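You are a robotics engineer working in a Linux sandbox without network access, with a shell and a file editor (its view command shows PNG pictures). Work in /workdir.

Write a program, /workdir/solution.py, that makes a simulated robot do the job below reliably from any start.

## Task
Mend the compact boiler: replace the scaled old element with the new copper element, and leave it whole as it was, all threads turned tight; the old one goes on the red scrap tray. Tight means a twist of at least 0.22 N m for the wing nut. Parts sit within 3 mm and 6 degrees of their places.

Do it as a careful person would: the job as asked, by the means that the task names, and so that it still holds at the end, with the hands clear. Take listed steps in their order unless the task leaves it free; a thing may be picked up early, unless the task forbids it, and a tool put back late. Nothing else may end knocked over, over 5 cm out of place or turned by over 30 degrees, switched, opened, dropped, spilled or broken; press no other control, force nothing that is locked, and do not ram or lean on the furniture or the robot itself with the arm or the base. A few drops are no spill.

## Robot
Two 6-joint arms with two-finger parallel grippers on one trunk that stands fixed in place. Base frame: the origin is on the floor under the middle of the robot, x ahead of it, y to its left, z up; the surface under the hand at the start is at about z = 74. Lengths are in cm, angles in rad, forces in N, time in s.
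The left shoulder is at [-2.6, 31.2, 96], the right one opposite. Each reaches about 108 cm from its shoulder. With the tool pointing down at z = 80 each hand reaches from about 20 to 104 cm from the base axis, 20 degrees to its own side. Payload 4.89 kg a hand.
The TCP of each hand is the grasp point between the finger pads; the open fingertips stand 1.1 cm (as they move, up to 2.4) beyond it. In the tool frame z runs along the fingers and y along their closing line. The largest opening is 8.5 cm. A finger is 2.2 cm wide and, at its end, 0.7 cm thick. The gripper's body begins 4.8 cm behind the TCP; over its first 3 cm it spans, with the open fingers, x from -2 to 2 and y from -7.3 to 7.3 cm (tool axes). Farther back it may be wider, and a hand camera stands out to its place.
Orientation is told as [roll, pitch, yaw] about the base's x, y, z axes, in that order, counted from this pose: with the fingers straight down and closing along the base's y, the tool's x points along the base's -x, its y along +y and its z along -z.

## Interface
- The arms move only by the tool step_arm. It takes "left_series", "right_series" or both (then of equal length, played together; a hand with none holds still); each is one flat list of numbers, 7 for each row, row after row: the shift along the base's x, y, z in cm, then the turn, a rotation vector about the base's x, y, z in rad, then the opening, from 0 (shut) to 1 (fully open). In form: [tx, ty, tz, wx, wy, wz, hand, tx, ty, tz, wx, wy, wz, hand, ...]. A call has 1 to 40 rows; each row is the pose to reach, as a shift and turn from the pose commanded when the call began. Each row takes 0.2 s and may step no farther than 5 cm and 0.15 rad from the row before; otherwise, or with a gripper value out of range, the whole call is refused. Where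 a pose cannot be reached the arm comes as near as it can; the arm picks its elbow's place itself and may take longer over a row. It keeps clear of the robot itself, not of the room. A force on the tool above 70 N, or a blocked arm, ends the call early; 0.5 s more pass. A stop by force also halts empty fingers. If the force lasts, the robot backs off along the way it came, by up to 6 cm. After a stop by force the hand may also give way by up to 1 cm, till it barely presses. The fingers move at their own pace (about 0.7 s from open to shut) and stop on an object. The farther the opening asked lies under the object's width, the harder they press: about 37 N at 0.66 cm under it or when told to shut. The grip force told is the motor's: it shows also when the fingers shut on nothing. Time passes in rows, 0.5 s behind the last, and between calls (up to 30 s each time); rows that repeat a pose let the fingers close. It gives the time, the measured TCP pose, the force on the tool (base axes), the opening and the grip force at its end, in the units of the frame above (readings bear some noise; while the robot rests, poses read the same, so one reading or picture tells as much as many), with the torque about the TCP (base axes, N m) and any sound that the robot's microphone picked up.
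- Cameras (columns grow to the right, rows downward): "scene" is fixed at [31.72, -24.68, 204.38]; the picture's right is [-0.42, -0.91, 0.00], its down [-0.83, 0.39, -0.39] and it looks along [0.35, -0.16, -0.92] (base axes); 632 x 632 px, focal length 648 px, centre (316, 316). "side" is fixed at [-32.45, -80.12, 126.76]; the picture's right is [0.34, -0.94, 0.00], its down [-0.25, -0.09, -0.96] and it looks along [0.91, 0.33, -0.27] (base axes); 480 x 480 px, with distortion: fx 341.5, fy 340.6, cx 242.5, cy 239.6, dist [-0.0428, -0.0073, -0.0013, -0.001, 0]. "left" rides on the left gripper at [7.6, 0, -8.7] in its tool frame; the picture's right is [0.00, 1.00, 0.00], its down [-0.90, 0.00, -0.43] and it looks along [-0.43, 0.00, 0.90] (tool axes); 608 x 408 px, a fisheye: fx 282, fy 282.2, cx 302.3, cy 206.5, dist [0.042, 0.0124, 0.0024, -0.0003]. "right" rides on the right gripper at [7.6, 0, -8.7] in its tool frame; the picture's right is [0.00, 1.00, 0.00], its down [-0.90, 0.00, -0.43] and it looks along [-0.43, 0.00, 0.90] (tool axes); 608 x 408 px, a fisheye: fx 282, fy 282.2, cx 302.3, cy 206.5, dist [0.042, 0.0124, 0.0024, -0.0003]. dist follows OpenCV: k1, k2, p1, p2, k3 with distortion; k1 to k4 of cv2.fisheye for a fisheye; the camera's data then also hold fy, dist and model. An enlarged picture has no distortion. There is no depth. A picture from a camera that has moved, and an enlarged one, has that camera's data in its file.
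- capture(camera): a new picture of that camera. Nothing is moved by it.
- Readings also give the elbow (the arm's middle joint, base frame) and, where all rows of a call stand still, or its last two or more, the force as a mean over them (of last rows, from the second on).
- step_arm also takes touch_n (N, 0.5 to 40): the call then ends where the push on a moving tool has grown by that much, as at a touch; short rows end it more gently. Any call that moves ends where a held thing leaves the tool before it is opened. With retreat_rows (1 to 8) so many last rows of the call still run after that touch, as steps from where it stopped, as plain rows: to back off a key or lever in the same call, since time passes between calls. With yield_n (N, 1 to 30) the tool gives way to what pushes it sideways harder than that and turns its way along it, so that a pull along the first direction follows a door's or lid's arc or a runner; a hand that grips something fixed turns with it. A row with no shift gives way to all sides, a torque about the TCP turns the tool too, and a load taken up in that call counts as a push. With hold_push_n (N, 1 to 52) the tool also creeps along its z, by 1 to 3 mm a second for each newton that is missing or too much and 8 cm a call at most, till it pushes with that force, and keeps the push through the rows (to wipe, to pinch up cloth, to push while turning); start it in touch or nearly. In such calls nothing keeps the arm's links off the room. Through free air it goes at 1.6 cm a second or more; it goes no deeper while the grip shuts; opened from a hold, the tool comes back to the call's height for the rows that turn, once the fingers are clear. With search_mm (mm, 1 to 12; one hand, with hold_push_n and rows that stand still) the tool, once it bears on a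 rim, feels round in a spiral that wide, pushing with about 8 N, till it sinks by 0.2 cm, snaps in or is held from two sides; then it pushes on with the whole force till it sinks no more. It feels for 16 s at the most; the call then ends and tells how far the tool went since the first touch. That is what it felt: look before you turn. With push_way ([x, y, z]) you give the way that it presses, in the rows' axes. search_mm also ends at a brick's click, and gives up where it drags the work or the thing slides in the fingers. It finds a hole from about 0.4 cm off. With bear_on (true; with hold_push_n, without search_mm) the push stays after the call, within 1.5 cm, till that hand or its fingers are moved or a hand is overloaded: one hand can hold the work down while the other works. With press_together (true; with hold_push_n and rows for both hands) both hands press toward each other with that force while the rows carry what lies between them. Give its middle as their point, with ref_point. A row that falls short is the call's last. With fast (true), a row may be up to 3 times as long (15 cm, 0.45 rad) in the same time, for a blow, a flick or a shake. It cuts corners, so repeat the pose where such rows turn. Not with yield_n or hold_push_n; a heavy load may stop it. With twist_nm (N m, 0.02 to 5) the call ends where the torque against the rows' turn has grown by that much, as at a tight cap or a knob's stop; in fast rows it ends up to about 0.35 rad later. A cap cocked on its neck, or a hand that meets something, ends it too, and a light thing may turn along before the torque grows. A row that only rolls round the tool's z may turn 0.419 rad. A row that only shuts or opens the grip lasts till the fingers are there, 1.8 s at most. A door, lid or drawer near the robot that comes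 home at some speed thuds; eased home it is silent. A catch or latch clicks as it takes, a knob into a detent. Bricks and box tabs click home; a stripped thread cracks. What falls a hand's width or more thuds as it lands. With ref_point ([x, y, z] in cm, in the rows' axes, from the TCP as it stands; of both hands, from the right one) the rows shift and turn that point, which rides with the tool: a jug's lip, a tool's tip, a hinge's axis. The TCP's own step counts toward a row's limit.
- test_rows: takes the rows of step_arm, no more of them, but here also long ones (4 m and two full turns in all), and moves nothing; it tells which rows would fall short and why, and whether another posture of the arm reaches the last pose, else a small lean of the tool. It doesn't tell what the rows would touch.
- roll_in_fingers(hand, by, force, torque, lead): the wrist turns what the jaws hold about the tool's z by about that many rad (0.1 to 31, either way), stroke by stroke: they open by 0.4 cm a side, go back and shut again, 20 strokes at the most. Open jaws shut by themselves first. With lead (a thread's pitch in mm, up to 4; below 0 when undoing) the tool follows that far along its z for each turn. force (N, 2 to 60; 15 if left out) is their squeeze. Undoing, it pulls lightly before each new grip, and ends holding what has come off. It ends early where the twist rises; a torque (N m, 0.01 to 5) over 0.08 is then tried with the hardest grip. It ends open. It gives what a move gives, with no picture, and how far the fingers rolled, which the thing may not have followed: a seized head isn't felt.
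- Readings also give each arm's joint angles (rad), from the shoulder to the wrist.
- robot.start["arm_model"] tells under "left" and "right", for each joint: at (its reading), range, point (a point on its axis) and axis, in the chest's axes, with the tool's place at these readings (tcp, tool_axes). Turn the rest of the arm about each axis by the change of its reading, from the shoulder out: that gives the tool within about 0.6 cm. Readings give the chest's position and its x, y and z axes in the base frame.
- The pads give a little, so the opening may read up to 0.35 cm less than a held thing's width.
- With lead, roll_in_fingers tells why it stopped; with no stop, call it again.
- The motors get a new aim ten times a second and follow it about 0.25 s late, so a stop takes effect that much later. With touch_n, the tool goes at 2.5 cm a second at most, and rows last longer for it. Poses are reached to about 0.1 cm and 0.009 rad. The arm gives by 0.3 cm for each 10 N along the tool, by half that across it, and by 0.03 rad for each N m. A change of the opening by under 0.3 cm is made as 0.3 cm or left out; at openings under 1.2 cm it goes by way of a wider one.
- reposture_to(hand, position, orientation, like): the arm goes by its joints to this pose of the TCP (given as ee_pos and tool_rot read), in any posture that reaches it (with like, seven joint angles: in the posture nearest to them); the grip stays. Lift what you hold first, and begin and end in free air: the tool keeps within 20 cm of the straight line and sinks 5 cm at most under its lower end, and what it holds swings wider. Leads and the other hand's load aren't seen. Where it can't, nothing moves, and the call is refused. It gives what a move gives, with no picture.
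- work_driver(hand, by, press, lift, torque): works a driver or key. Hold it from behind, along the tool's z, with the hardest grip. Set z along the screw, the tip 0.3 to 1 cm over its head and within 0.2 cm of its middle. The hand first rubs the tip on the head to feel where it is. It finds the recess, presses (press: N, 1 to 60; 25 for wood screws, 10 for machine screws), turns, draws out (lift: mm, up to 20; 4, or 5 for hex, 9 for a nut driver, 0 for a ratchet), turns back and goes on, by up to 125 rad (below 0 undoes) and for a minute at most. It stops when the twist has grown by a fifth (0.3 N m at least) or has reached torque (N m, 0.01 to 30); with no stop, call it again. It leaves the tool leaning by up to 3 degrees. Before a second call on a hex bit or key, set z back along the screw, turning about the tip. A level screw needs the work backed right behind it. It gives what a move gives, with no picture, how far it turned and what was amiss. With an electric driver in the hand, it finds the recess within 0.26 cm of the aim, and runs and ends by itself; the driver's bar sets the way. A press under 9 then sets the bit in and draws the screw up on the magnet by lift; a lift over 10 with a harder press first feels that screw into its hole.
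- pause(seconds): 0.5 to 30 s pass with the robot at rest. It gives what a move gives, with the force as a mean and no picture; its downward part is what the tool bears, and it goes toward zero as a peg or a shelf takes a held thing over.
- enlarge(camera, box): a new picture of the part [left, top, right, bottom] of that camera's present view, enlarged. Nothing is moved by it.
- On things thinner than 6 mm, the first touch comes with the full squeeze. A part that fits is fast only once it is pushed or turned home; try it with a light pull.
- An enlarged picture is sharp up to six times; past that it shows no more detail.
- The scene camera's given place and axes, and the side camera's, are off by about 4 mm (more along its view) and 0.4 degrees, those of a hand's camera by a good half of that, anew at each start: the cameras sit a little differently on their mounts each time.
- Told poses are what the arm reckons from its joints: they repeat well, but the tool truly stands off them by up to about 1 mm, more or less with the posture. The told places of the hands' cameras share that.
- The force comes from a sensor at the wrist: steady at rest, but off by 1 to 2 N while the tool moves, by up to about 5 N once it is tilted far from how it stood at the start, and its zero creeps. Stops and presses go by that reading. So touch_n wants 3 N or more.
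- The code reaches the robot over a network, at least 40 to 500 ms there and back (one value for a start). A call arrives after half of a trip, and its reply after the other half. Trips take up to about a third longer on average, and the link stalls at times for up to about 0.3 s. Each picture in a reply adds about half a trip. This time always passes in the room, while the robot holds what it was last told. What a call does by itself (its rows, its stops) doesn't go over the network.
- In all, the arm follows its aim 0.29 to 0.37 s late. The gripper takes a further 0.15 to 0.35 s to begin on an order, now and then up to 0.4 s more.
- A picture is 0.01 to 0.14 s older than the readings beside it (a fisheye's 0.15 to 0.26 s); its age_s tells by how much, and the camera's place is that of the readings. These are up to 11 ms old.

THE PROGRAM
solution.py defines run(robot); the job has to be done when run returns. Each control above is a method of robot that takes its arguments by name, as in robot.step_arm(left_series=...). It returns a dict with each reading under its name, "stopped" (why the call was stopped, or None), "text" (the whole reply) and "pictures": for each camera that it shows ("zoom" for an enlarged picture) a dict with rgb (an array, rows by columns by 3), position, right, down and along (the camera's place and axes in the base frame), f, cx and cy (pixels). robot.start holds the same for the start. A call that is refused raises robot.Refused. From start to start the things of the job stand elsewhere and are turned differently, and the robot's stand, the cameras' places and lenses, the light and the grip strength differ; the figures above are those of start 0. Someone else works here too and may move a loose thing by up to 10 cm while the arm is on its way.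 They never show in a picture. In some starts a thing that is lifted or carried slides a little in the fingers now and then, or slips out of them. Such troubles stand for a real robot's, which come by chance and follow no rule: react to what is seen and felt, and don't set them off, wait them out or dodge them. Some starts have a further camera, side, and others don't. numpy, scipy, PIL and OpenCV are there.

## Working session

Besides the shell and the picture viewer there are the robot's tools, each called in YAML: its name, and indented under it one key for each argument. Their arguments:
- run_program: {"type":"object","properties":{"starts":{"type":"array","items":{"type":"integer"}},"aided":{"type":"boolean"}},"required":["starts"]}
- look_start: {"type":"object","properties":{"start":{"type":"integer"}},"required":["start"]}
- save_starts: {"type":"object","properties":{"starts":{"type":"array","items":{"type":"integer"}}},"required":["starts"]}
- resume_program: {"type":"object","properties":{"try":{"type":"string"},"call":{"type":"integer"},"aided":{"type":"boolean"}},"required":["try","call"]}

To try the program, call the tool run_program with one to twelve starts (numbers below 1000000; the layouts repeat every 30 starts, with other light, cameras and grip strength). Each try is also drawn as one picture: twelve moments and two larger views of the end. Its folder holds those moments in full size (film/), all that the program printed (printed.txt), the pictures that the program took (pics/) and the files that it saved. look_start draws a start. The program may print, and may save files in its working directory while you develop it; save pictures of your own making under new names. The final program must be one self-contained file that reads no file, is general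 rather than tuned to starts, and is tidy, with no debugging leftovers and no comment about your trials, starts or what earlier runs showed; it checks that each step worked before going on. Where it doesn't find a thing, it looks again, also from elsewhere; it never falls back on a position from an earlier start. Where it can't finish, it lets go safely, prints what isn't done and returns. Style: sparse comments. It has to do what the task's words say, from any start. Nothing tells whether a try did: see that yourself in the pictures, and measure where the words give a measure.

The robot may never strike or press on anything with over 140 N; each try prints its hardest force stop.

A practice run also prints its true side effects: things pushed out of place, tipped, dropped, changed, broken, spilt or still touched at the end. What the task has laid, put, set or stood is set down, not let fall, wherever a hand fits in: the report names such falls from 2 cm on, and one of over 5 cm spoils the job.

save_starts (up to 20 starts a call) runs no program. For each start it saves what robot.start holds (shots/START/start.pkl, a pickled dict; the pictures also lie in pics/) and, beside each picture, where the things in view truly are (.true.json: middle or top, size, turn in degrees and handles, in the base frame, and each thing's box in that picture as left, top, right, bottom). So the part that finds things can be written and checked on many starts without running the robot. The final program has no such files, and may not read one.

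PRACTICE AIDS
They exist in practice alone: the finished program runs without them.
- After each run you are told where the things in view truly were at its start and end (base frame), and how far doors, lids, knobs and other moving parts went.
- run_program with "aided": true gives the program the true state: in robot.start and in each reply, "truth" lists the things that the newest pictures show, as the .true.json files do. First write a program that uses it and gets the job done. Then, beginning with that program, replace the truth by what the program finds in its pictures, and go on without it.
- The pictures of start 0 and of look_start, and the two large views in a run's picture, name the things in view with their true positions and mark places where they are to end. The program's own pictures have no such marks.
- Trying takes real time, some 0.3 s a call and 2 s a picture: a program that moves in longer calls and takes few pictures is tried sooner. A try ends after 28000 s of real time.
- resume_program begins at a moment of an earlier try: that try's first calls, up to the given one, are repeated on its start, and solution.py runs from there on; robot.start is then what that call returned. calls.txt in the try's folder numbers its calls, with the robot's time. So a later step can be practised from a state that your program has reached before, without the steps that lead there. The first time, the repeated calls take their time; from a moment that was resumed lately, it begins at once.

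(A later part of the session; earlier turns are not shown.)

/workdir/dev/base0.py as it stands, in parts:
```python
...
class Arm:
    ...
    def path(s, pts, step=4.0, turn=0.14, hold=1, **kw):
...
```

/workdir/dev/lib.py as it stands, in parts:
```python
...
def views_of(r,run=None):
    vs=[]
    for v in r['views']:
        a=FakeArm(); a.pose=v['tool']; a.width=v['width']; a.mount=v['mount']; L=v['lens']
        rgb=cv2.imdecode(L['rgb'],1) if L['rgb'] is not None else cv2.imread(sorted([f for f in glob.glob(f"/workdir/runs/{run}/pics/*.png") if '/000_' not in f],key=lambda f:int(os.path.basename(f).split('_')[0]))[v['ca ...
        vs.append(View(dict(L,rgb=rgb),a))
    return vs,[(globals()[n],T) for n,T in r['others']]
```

View /workdir/runs/034_start17/film.png

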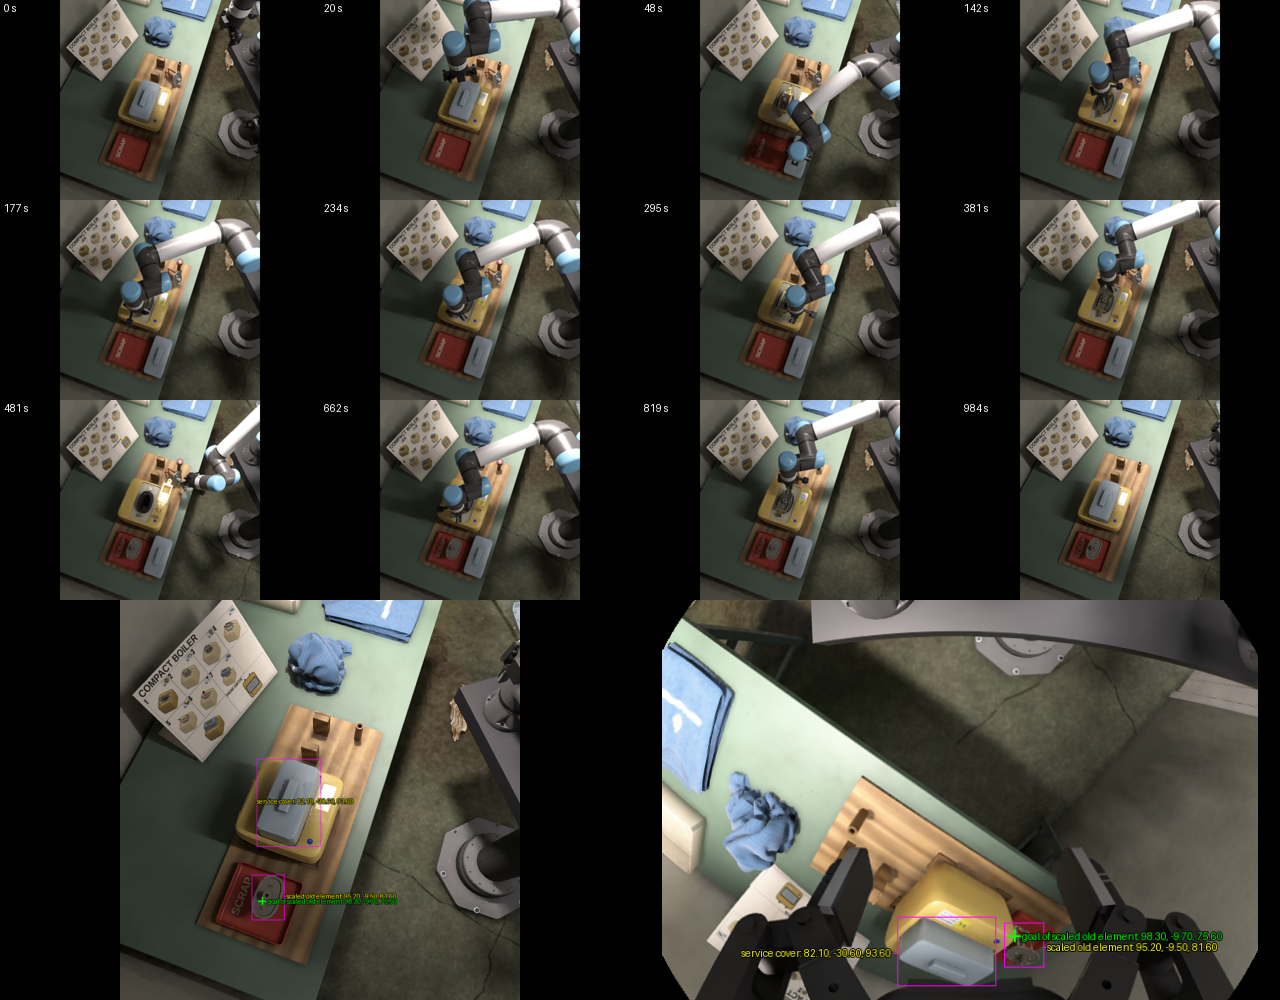

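run_program:
  starts: [20,21,22,23,24,25,26,27,28,29]

```text
start 20: the program ran to its end; ended at 1007 s after 374 calls; force stops 0; side effects: none; picture: runs/035_start20/film.png
truly, at the start (base frame, cm): new copper element middle [75.5, -13.0, 81.2], turned -126.0 degrees; service cover middle [86.0, 15.6, 93.6], turned -101.0 degrees; red scrap tray top [91.2, 41.6, 75.6], turned -101.0 degrees
truly, at the end (base frame, cm): new copper element middle [86.2, 15.6, 87.1], turned -101.0 degrees; service cover middle [86.1, 15.6, 93.6], turned -102.0 degrees; scaled old element middle [91.2, 41.4, 81.6], turned -102.0 degrees
The boiler is mended.

start 21: the program ran to its end; ended at 1436 s after 484 calls; force stops 0; side effects: none; picture: runs/035_start21/film.png
truly, at the start (base frame, cm): new copper element middle [85.2, -10.9, 81.4], turned -24.0 degrees; service cover middle [85.7, 17.1, 93.6], turned -101.0 degrees; red scrap tray top [90.9, 43.1, 75.6], turned -101.0 degrees
truly, at the end (base frame, cm): new copper element middle [85.7, 17.1, 87.1], turned -101.0 degrees; service cover middle [85.7, 17.1, 93.6], turned -102.0 degrees; scaled old element middle [90.9, 42.9, 81.6], turned -101.0 degrees
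Trying again: the thermostat slipped out of the fingers.
Trying again: the thermostat slipped out of the fingers.
The boiler is mended.

start 22: the program ran to its end; ended at 959 s after 365 calls; force stops 0; side effects: none; picture: runs/035_start22/film.png
truly, at the start (base frame, cm): new copper element middle [63.8, -58.6, 81.9], turned 52.0 degrees; service cover middle [77.6, -36.2, 93.6], turned -121.0 degrees; red scrap tray top [91.3, -13.5, 75.6], turned -121.0 degrees; compact boiler middle [78.4, -36.7, 83.9], turned -121.0 degrees
truly, at the end (base frame, cm): new copper element middle [77.6, -36.2, 87.1], turned 58.0 degrees; service cover middle [77.6, -36.2, 93.6], turned -121.0 degrees; scaled old element middle [88.1, -13.7, 81.6], turned -122.0 degrees; red scrap tray top [91.3, -13.5, 75.6], turned -121.0 degrees
The boiler is mended.

start 23: the program ran to its end; ended at 928 s after 363 calls; force stops 0; side effects: none; picture: runs/035_start23/film.png
truly, at the start (base frame, cm): new copper element middle [89.7, -8.9, 81.2], turned 151.0 degrees; service cover middle [87.5, 18.5, 93.6], turned -101.0 degrees; red scrap tray top [92.4, 44.6, 75.6], turned -101.0 degrees
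truly, at the end (base frame, cm): service cover middle [87.5, 18.6, 93.6], turned -101.0 degrees; scaled old element middle [92.4, 44.4, 81.6], turned -101.0 degrees; red scrap tray top [92.4, 44.6, 75.6], turned -101.0 degrees
The boiler is mended.

start 24: the program ran to its end; ended at 984 s after 394 calls; force stops 0; side effects: none; picture: runs/035_start24/film.png
truly, at the start (base frame, cm): new copper element middle [69.7, -34.8, 81.2], turned -9.0 degrees; service cover middle [81.8, -6.9, 93.6], turned -100.0 degrees; red scrap tray top [86.3, 19.2, 75.6], turned -100.0 degrees
truly, at the end (base frame, cm): new copper element middle [81.9, -7.0, 87.1], turned 80.0 degrees; service cover middle [81.8, -7.0, 93.6], turned -100.0 degrees; scaled old element middle [83.5, 17.9, 81.6], turned -100.0 degrees; red scrap tray top [86.3, 19.2, 75.6], turned -100.0 degrees
The boiler is mended.

start 25: the program ran to its end; ended at 974 s after 364 calls; force stops 0; side effects: none; picture: runs/035_start25/film.png
truly, at the start (base frame, cm): new copper element middle [77.2, -65.3, 81.2], turned 94.0 degrees; service cover middle [81.3, -36.4, 93.6], turned -121.0 degrees; red scrap tray top [94.9, -13.6, 75.6], turned -121.0 degrees; compact boiler middle [82.1, -36.8, 83.9], turned -121.0 degrees
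truly, at the end (base frame, cm): new copper element middle [81.3, -36.4, 87.1], turned 59.0 degrees; service cover middle [81.4, -36.3, 93.6], turned -121.0 degrees; scaled old element middle [94.7, -13.8, 81.6], turned -121.0 degrees; red scrap tray top [94.9, -13.6, 75.6], turned -121.0 degrees
The boiler is mended.

start 26: the program ran to its end; ended at 955 s after 375 calls; force stops 0; side effects: none; picture: runs/035_start26/film.png
truly, at the start (base frame, cm): new copper element middle [72.7, -15.1, 81.2], turned -69.0 degrees; service cover middle [82.1, 11.7, 93.6], turned -94.0 degrees; red scrap tray top [84.1, 38.1, 75.6], turned -94.0 degrees
truly, at the end (base frame, cm): new copper element middle [82.2, 11.7, 87.1], turned -94.0 degrees; service cover middle [82.2, 11.6, 93.6], turned -95.0 degrees; scaled old element middle [84.0, 37.9, 81.6], turned -94.0 degrees; red scrap tray top [84.1, 38.1, 75.6], turned -94.0 degrees
The boiler is mended.

start 27: the program ran to its end; ended at 1268 s after 446 calls; force stops 0; side effects: none; picture: runs/035_start27/film.png
truly, at the start (base frame, cm): new copper element middle [58.2, -49.7, 81.2], turned -104.0 degrees; service cover middle [81.4, -31.1, 93.6], turned -129.0 degrees; red scrap tray top [98.1, -10.6, 75.6], turned -129.0 degrees; blue t-shirt middle [55.4, -80.5, 78.4], its own corners (two of the hem, then the upper outer ends) [[47.6, -75.2, 74.3], [57.4, -79.7, 74.2], [41.0, -85.4, 75.2], [53.8, -71.5, 74.1]], the middle of its top edge [61.9, -89.9, 74.4], 12% lying open
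truly, at the end (base frame, cm): new copper element middle [81.4, -31.1, 87.1], turned -129.0 degrees; service cover middle [81.4, -31.1, 93.6], turned -129.0 degrees; scaled old element middle [98.2, -10.7, 81.6], turned -129.0 degrees; red scrap tray top [98.1, -10.6, 75.6], turned -129.0 degrees
Trying again: the new element slipped out of the fingers.
Trying again: the left wing nut slipped out of the fingers.
Trying again: the left wing nut has not stayed where it was put.
The boiler is mended.

start 28: the program ran to its end; ended at 996 s after 371 calls; force stops 0; side effects: none; picture: runs/035_start28/film.png
truly, at the start (base frame, cm): new copper element middle [73.1, -58.4, 81.2], turned 67.0 degrees; service cover middle [80.0, -30.2, 93.6], turned -127.0 degrees; red scrap tray top [96.0, -9.1, 75.6], turned -127.0 degrees
truly, at the end (base frame, cm): new copper element middle [80.0, -30.1, 87.1], turned 52.0 degrees; service cover middle [80.1, -30.2, 93.6], turned -128.0 degrees; scaled old element middle [93.0, -9.0, 81.6], turned -127.0 degrees; red scrap tray top [96.1, -9.1, 75.6], turned -127.0 degrees
The boiler is mended.

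start 29: the program ran to its end; ended at 1115 s after 396 calls; force stops 0; side effects: none; picture: runs/035_start29/film.png
truly, at the start (base frame, cm): new copper element middle [73.1, -17.3, 78.1], turned 105.0 degrees; service cover middle [86.0, 6.5, 93.6], turned -105.0 degrees; red scrap tray top [92.8, 32.1, 75.6], turned -105.0 degrees
truly, at the end (base frame, cm): new copper element middle [85.9, 6.5, 87.1], turned -106.0 degrees; service cover middle [86.0, 6.5, 93.6], turned -105.0 degrees; scaled old element middle [92.7, 32.0, 81.6], turned -106.0 degrees
The boiler is mended.
```

```bash
cd /workdir && cmp solution.py runs/035_start29/solution.py && echo same && cat > dev/inside.py <<'P'
import glob,os,sys,cv2,numpy as np
def pics(d): return sorted([f for f in glob.glob(d+'/pics/*.png') if '/000_' not in f],key=lambda f:int(os.path.basename(f).split('_')[0]))
def sheet(files,cols,size,path):
    W=np.zeros((size*((len(files)+cols-1)//cols),size*cols,3),np.uint8)
    for j,f in enumerate(files):
        im=cv2.imread(f); k=size/max(im.shape[:2]); im=cv2.resize(im,None,fx=k,fy=k,interpolation=cv2.INTER_AREA)[:size,:size]
        im=(255*(im/255.)**0.7).astype(np.uint8); cv2.putText(im,f.split('/')[1][9:]+' '+os.path.basename(f)[:3],(4,18),0,0.6,(0,255,255),2)
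        W[j//cols*size:j//cols*size+im.shape[0],j%cols*size:j%cols*size+im.shape[1]]=im
    cv2.imwrite(path,W)
D=sorted(glob.glob('runs/03[45]_*'))
sheet([pics(d)[-10] for d in D],5,380,'/tmp/inside.png')
sheet(pics('runs/035_start23')[-42:],7,260,'/tmp/s23.png')
sheet([sorted(glob.glob(d+'/film/*.png'))[-1] for d in D],5,380,'/tmp/ends.png')
P
python dev/inside.py
```

```text
same
```

View /tmp/inside.png

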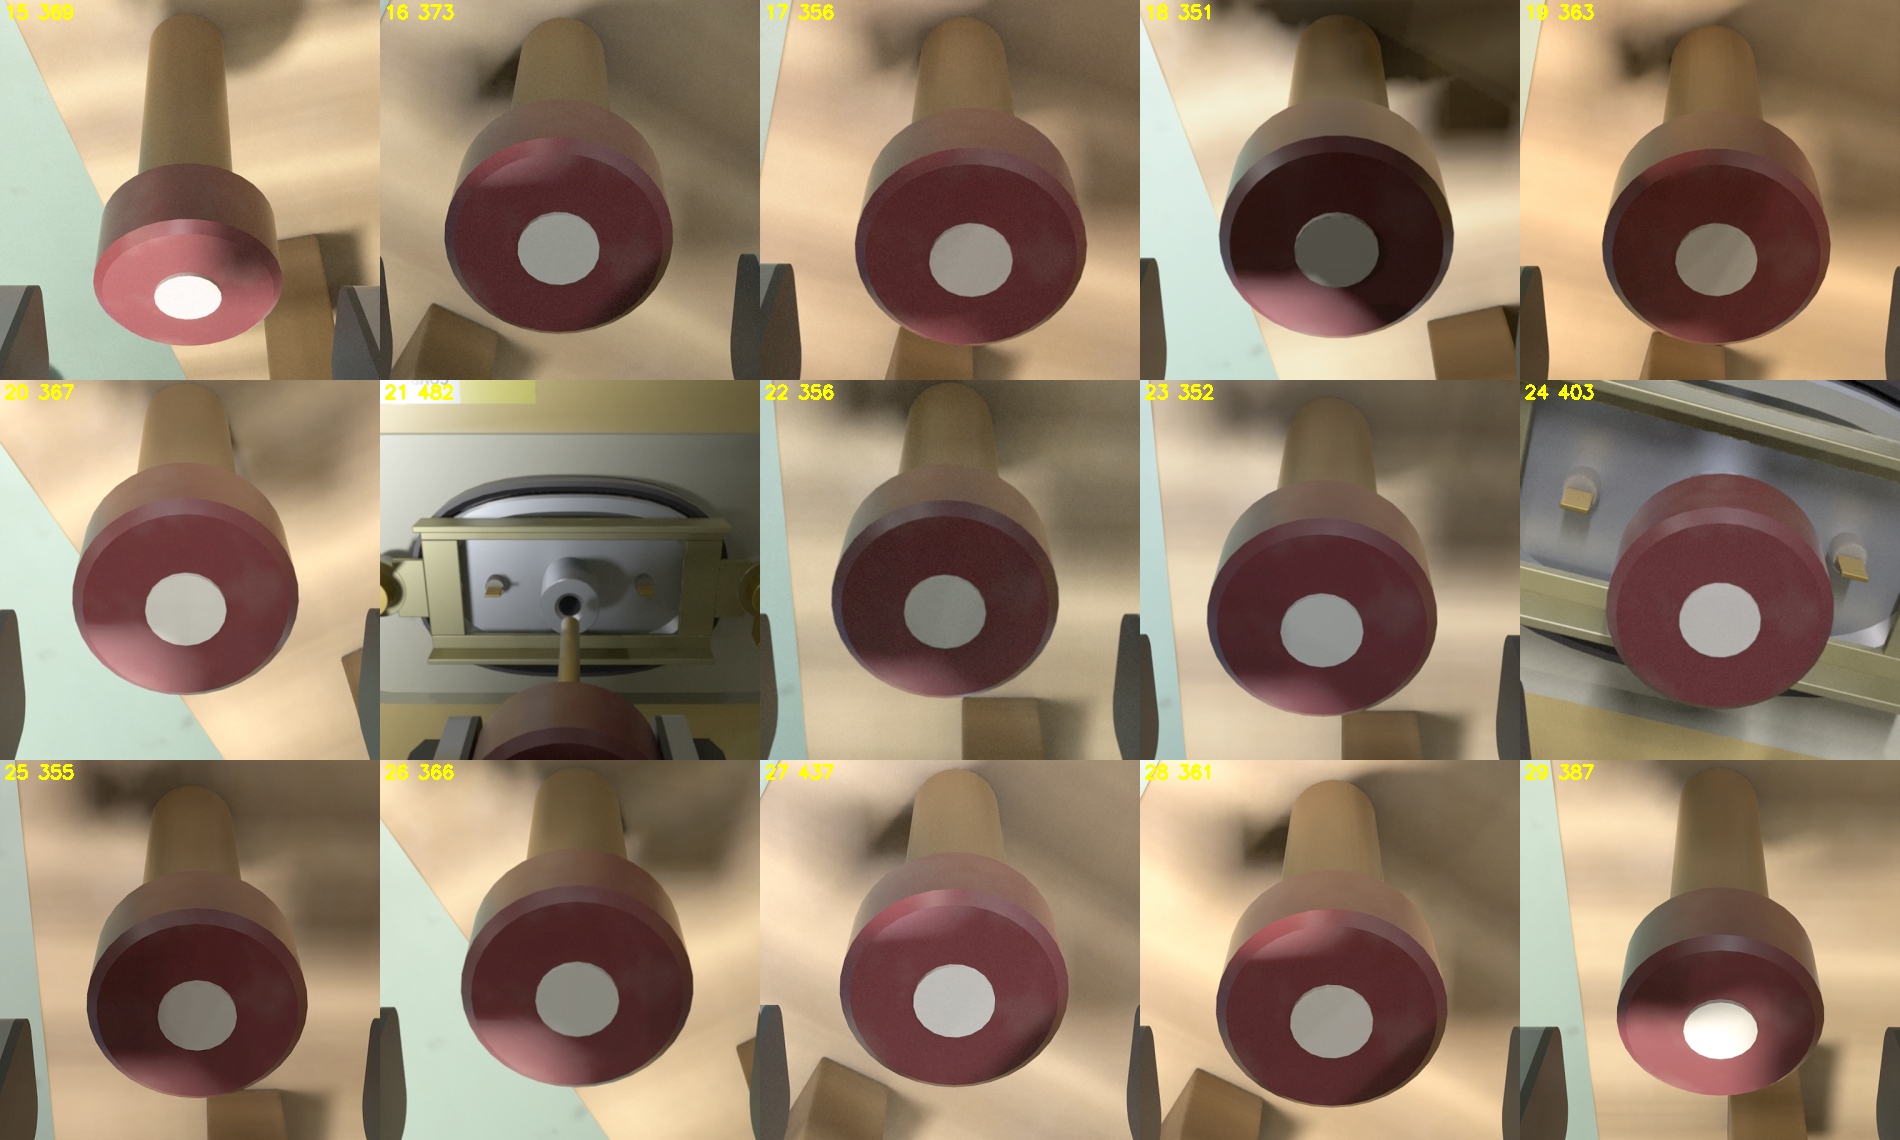

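View /tmp/s23.png

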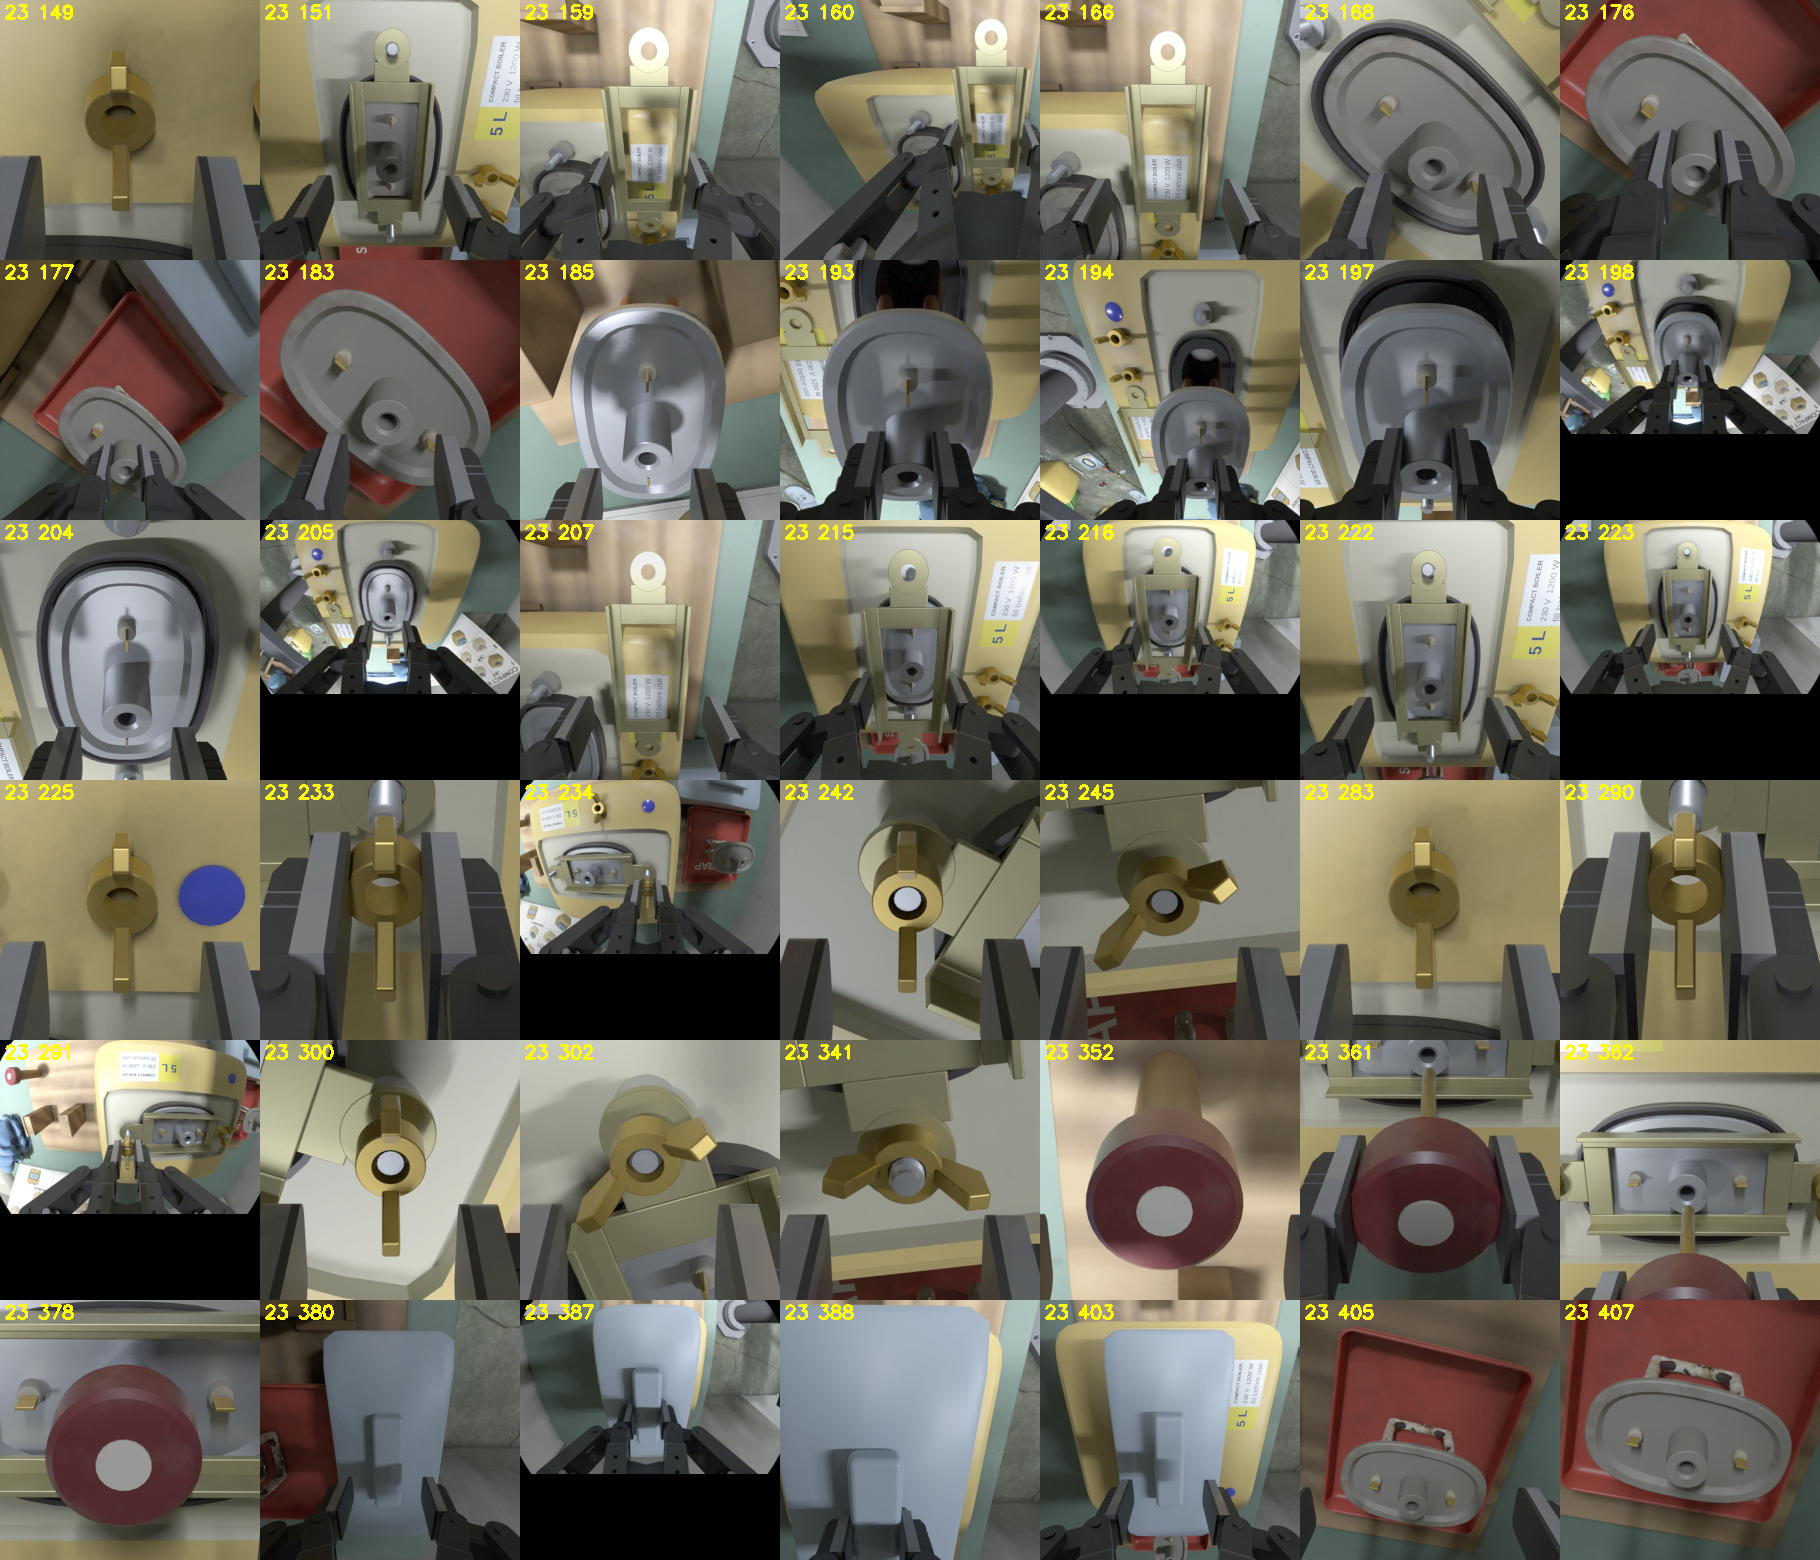

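View /tmp/ends.png

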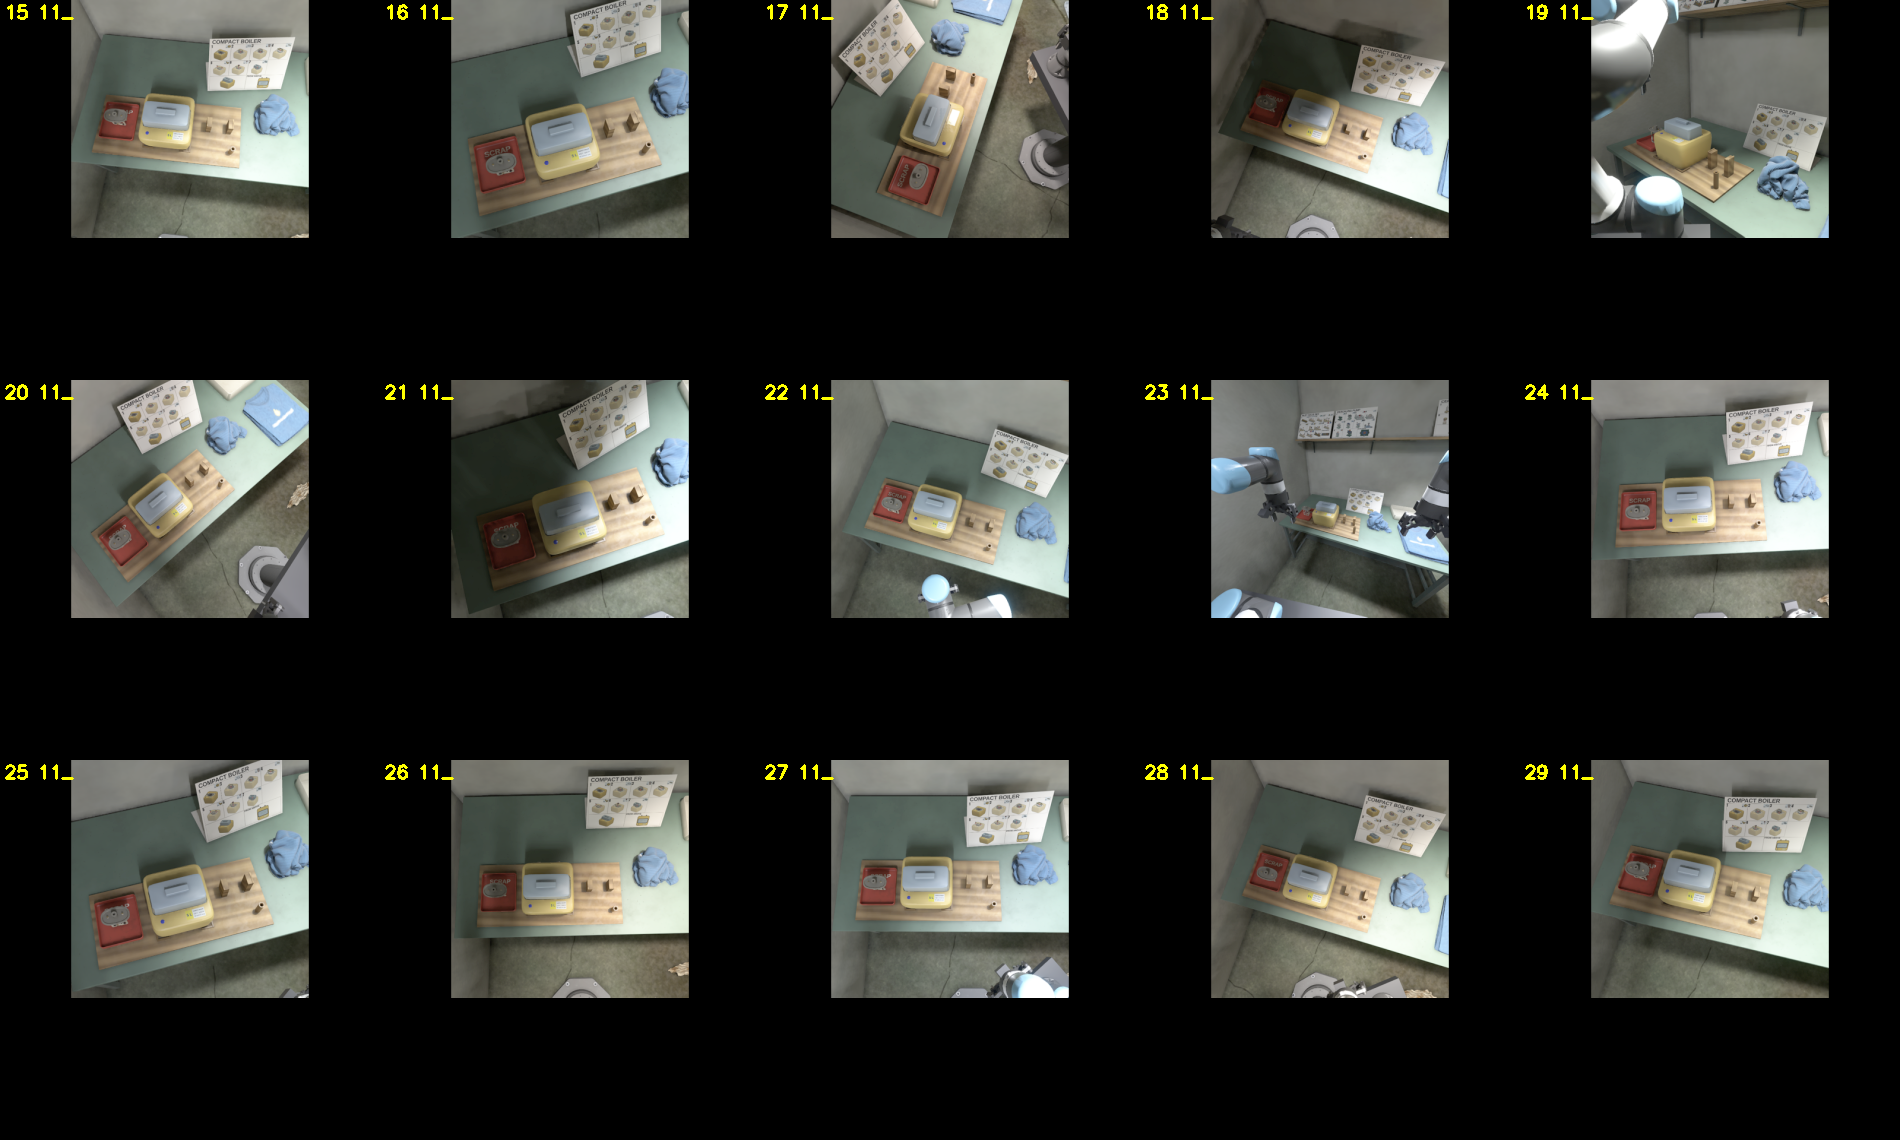

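```bash
cd /workdir && cat >> dev/inside.py <<'P'
k=lambda d:{'21':-10,'24':-11}.get(d[-2:],-8)
sheet([pics(d)[k(d)+i] for d in D for i in (0,1)],6,310,'/tmp/inside.png')
P
python dev/inside.py; python dev/audit.py runs/032_* | grep -o "tz.*" | paste -s
```

```text
tz [0.38, 0.39, 0.4]	tz [0.39, 0.4, 0.42]	tz [0.36, 0.37, 0.47]	tz [0.38, 0.39, 0.39]	tz [0.34, 0.35, 0.37]	tz [0.35, 0.36, 0.38]	tz [0.37, 0.46, 0.48]	tz [0.37, 0.39, 0.42]	tz [0.37, 0.39, 0.4]	tz [0.33, 0.35, 0.38]	tz [0.36, 0.41, 0.42]	tz [0.39, 0.41, 0.48]
```

View /tmp/inside.png

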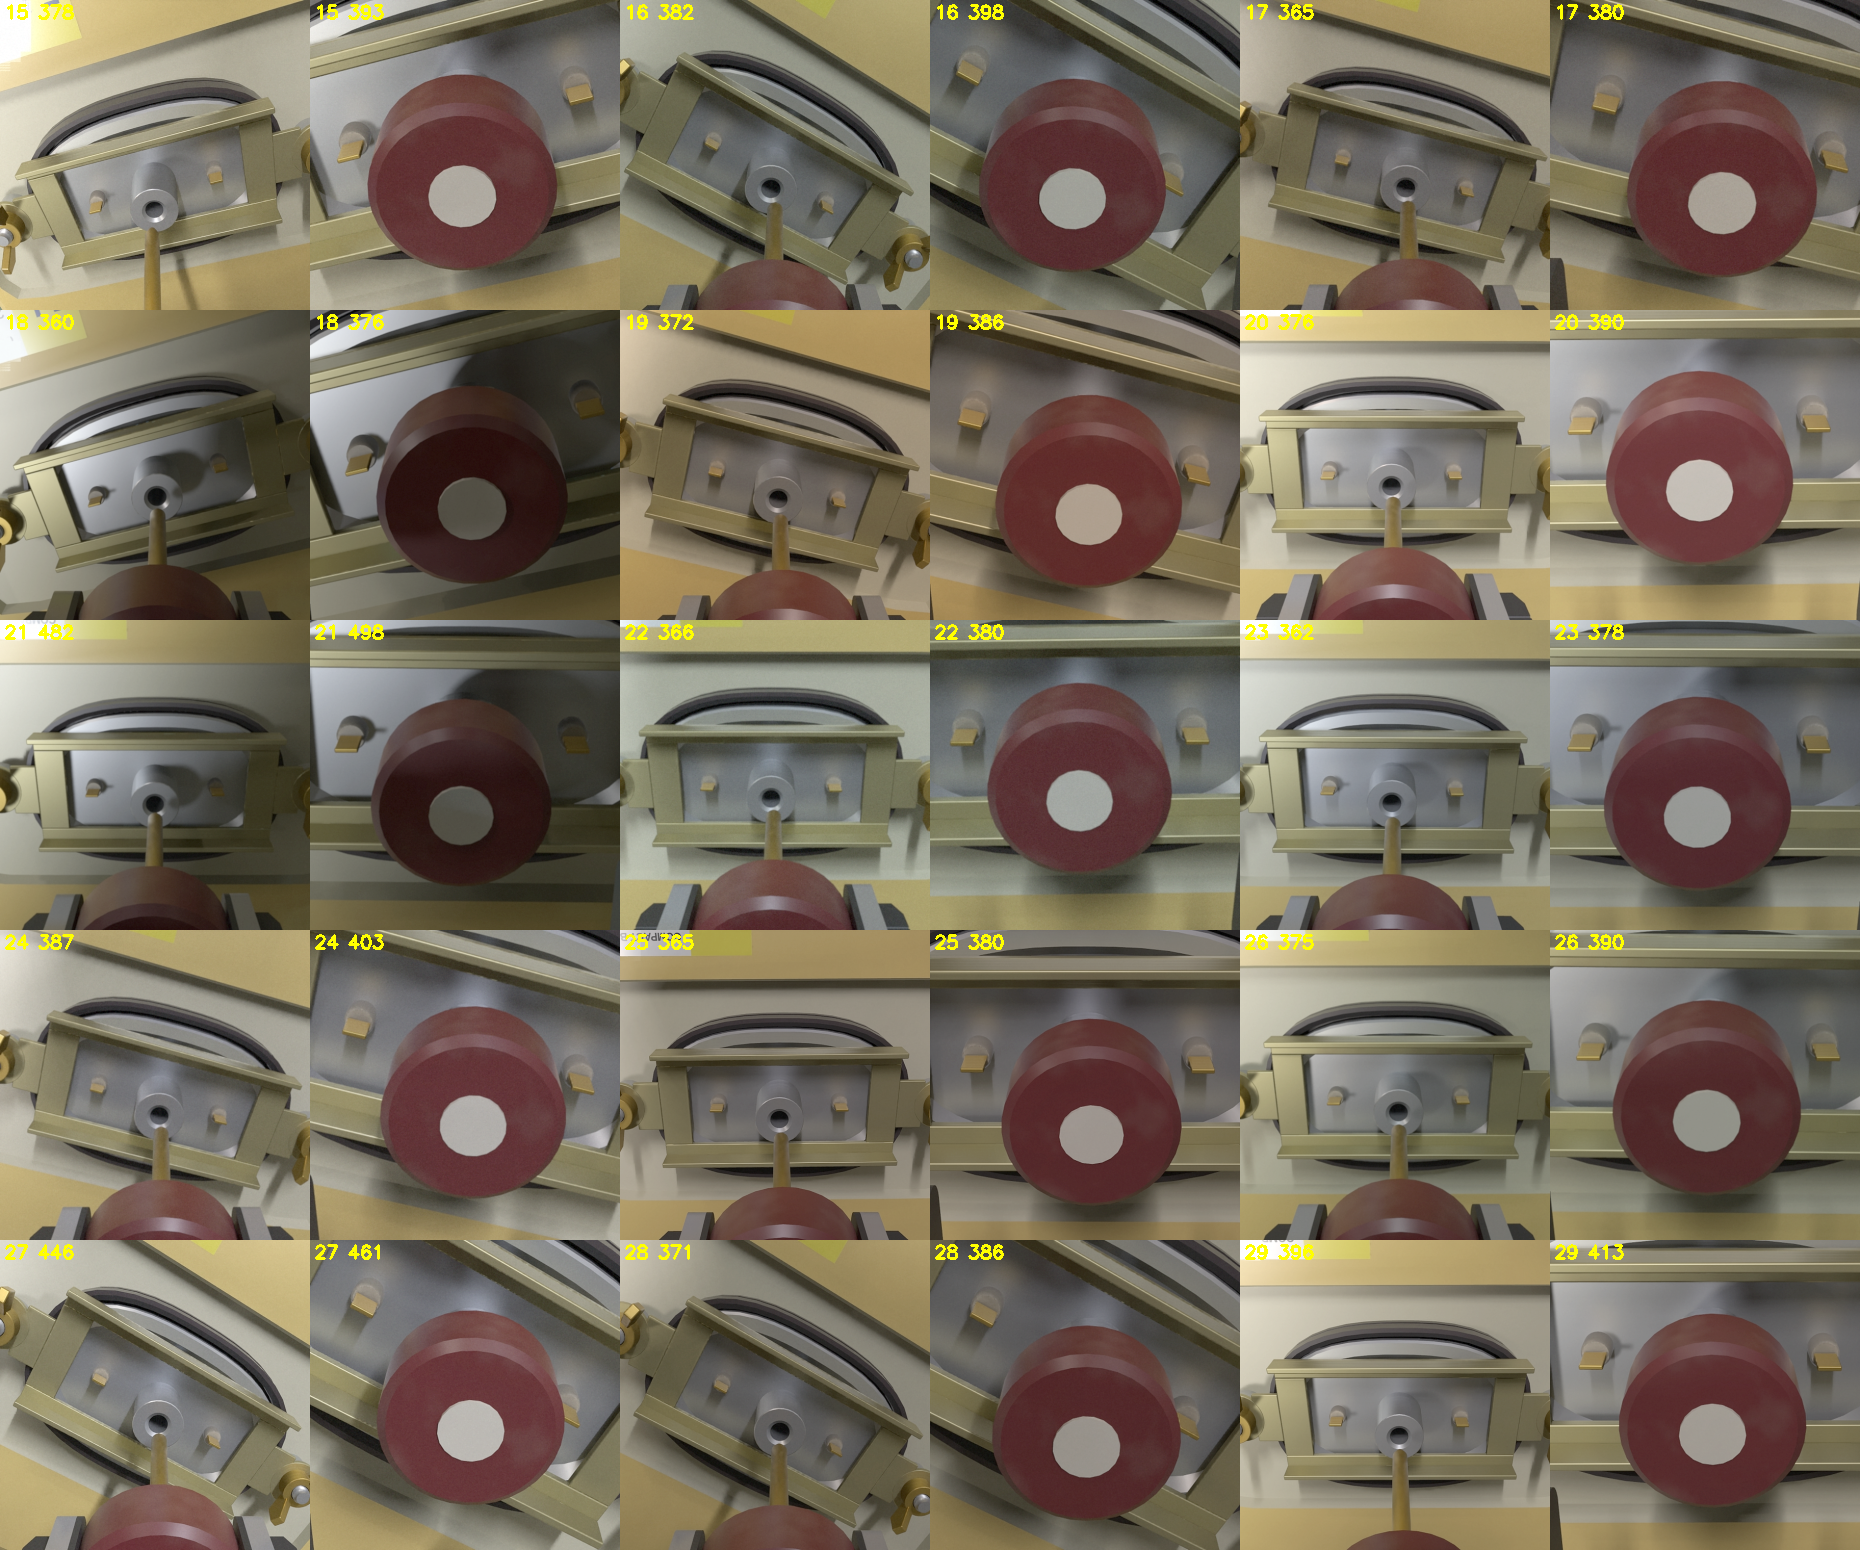

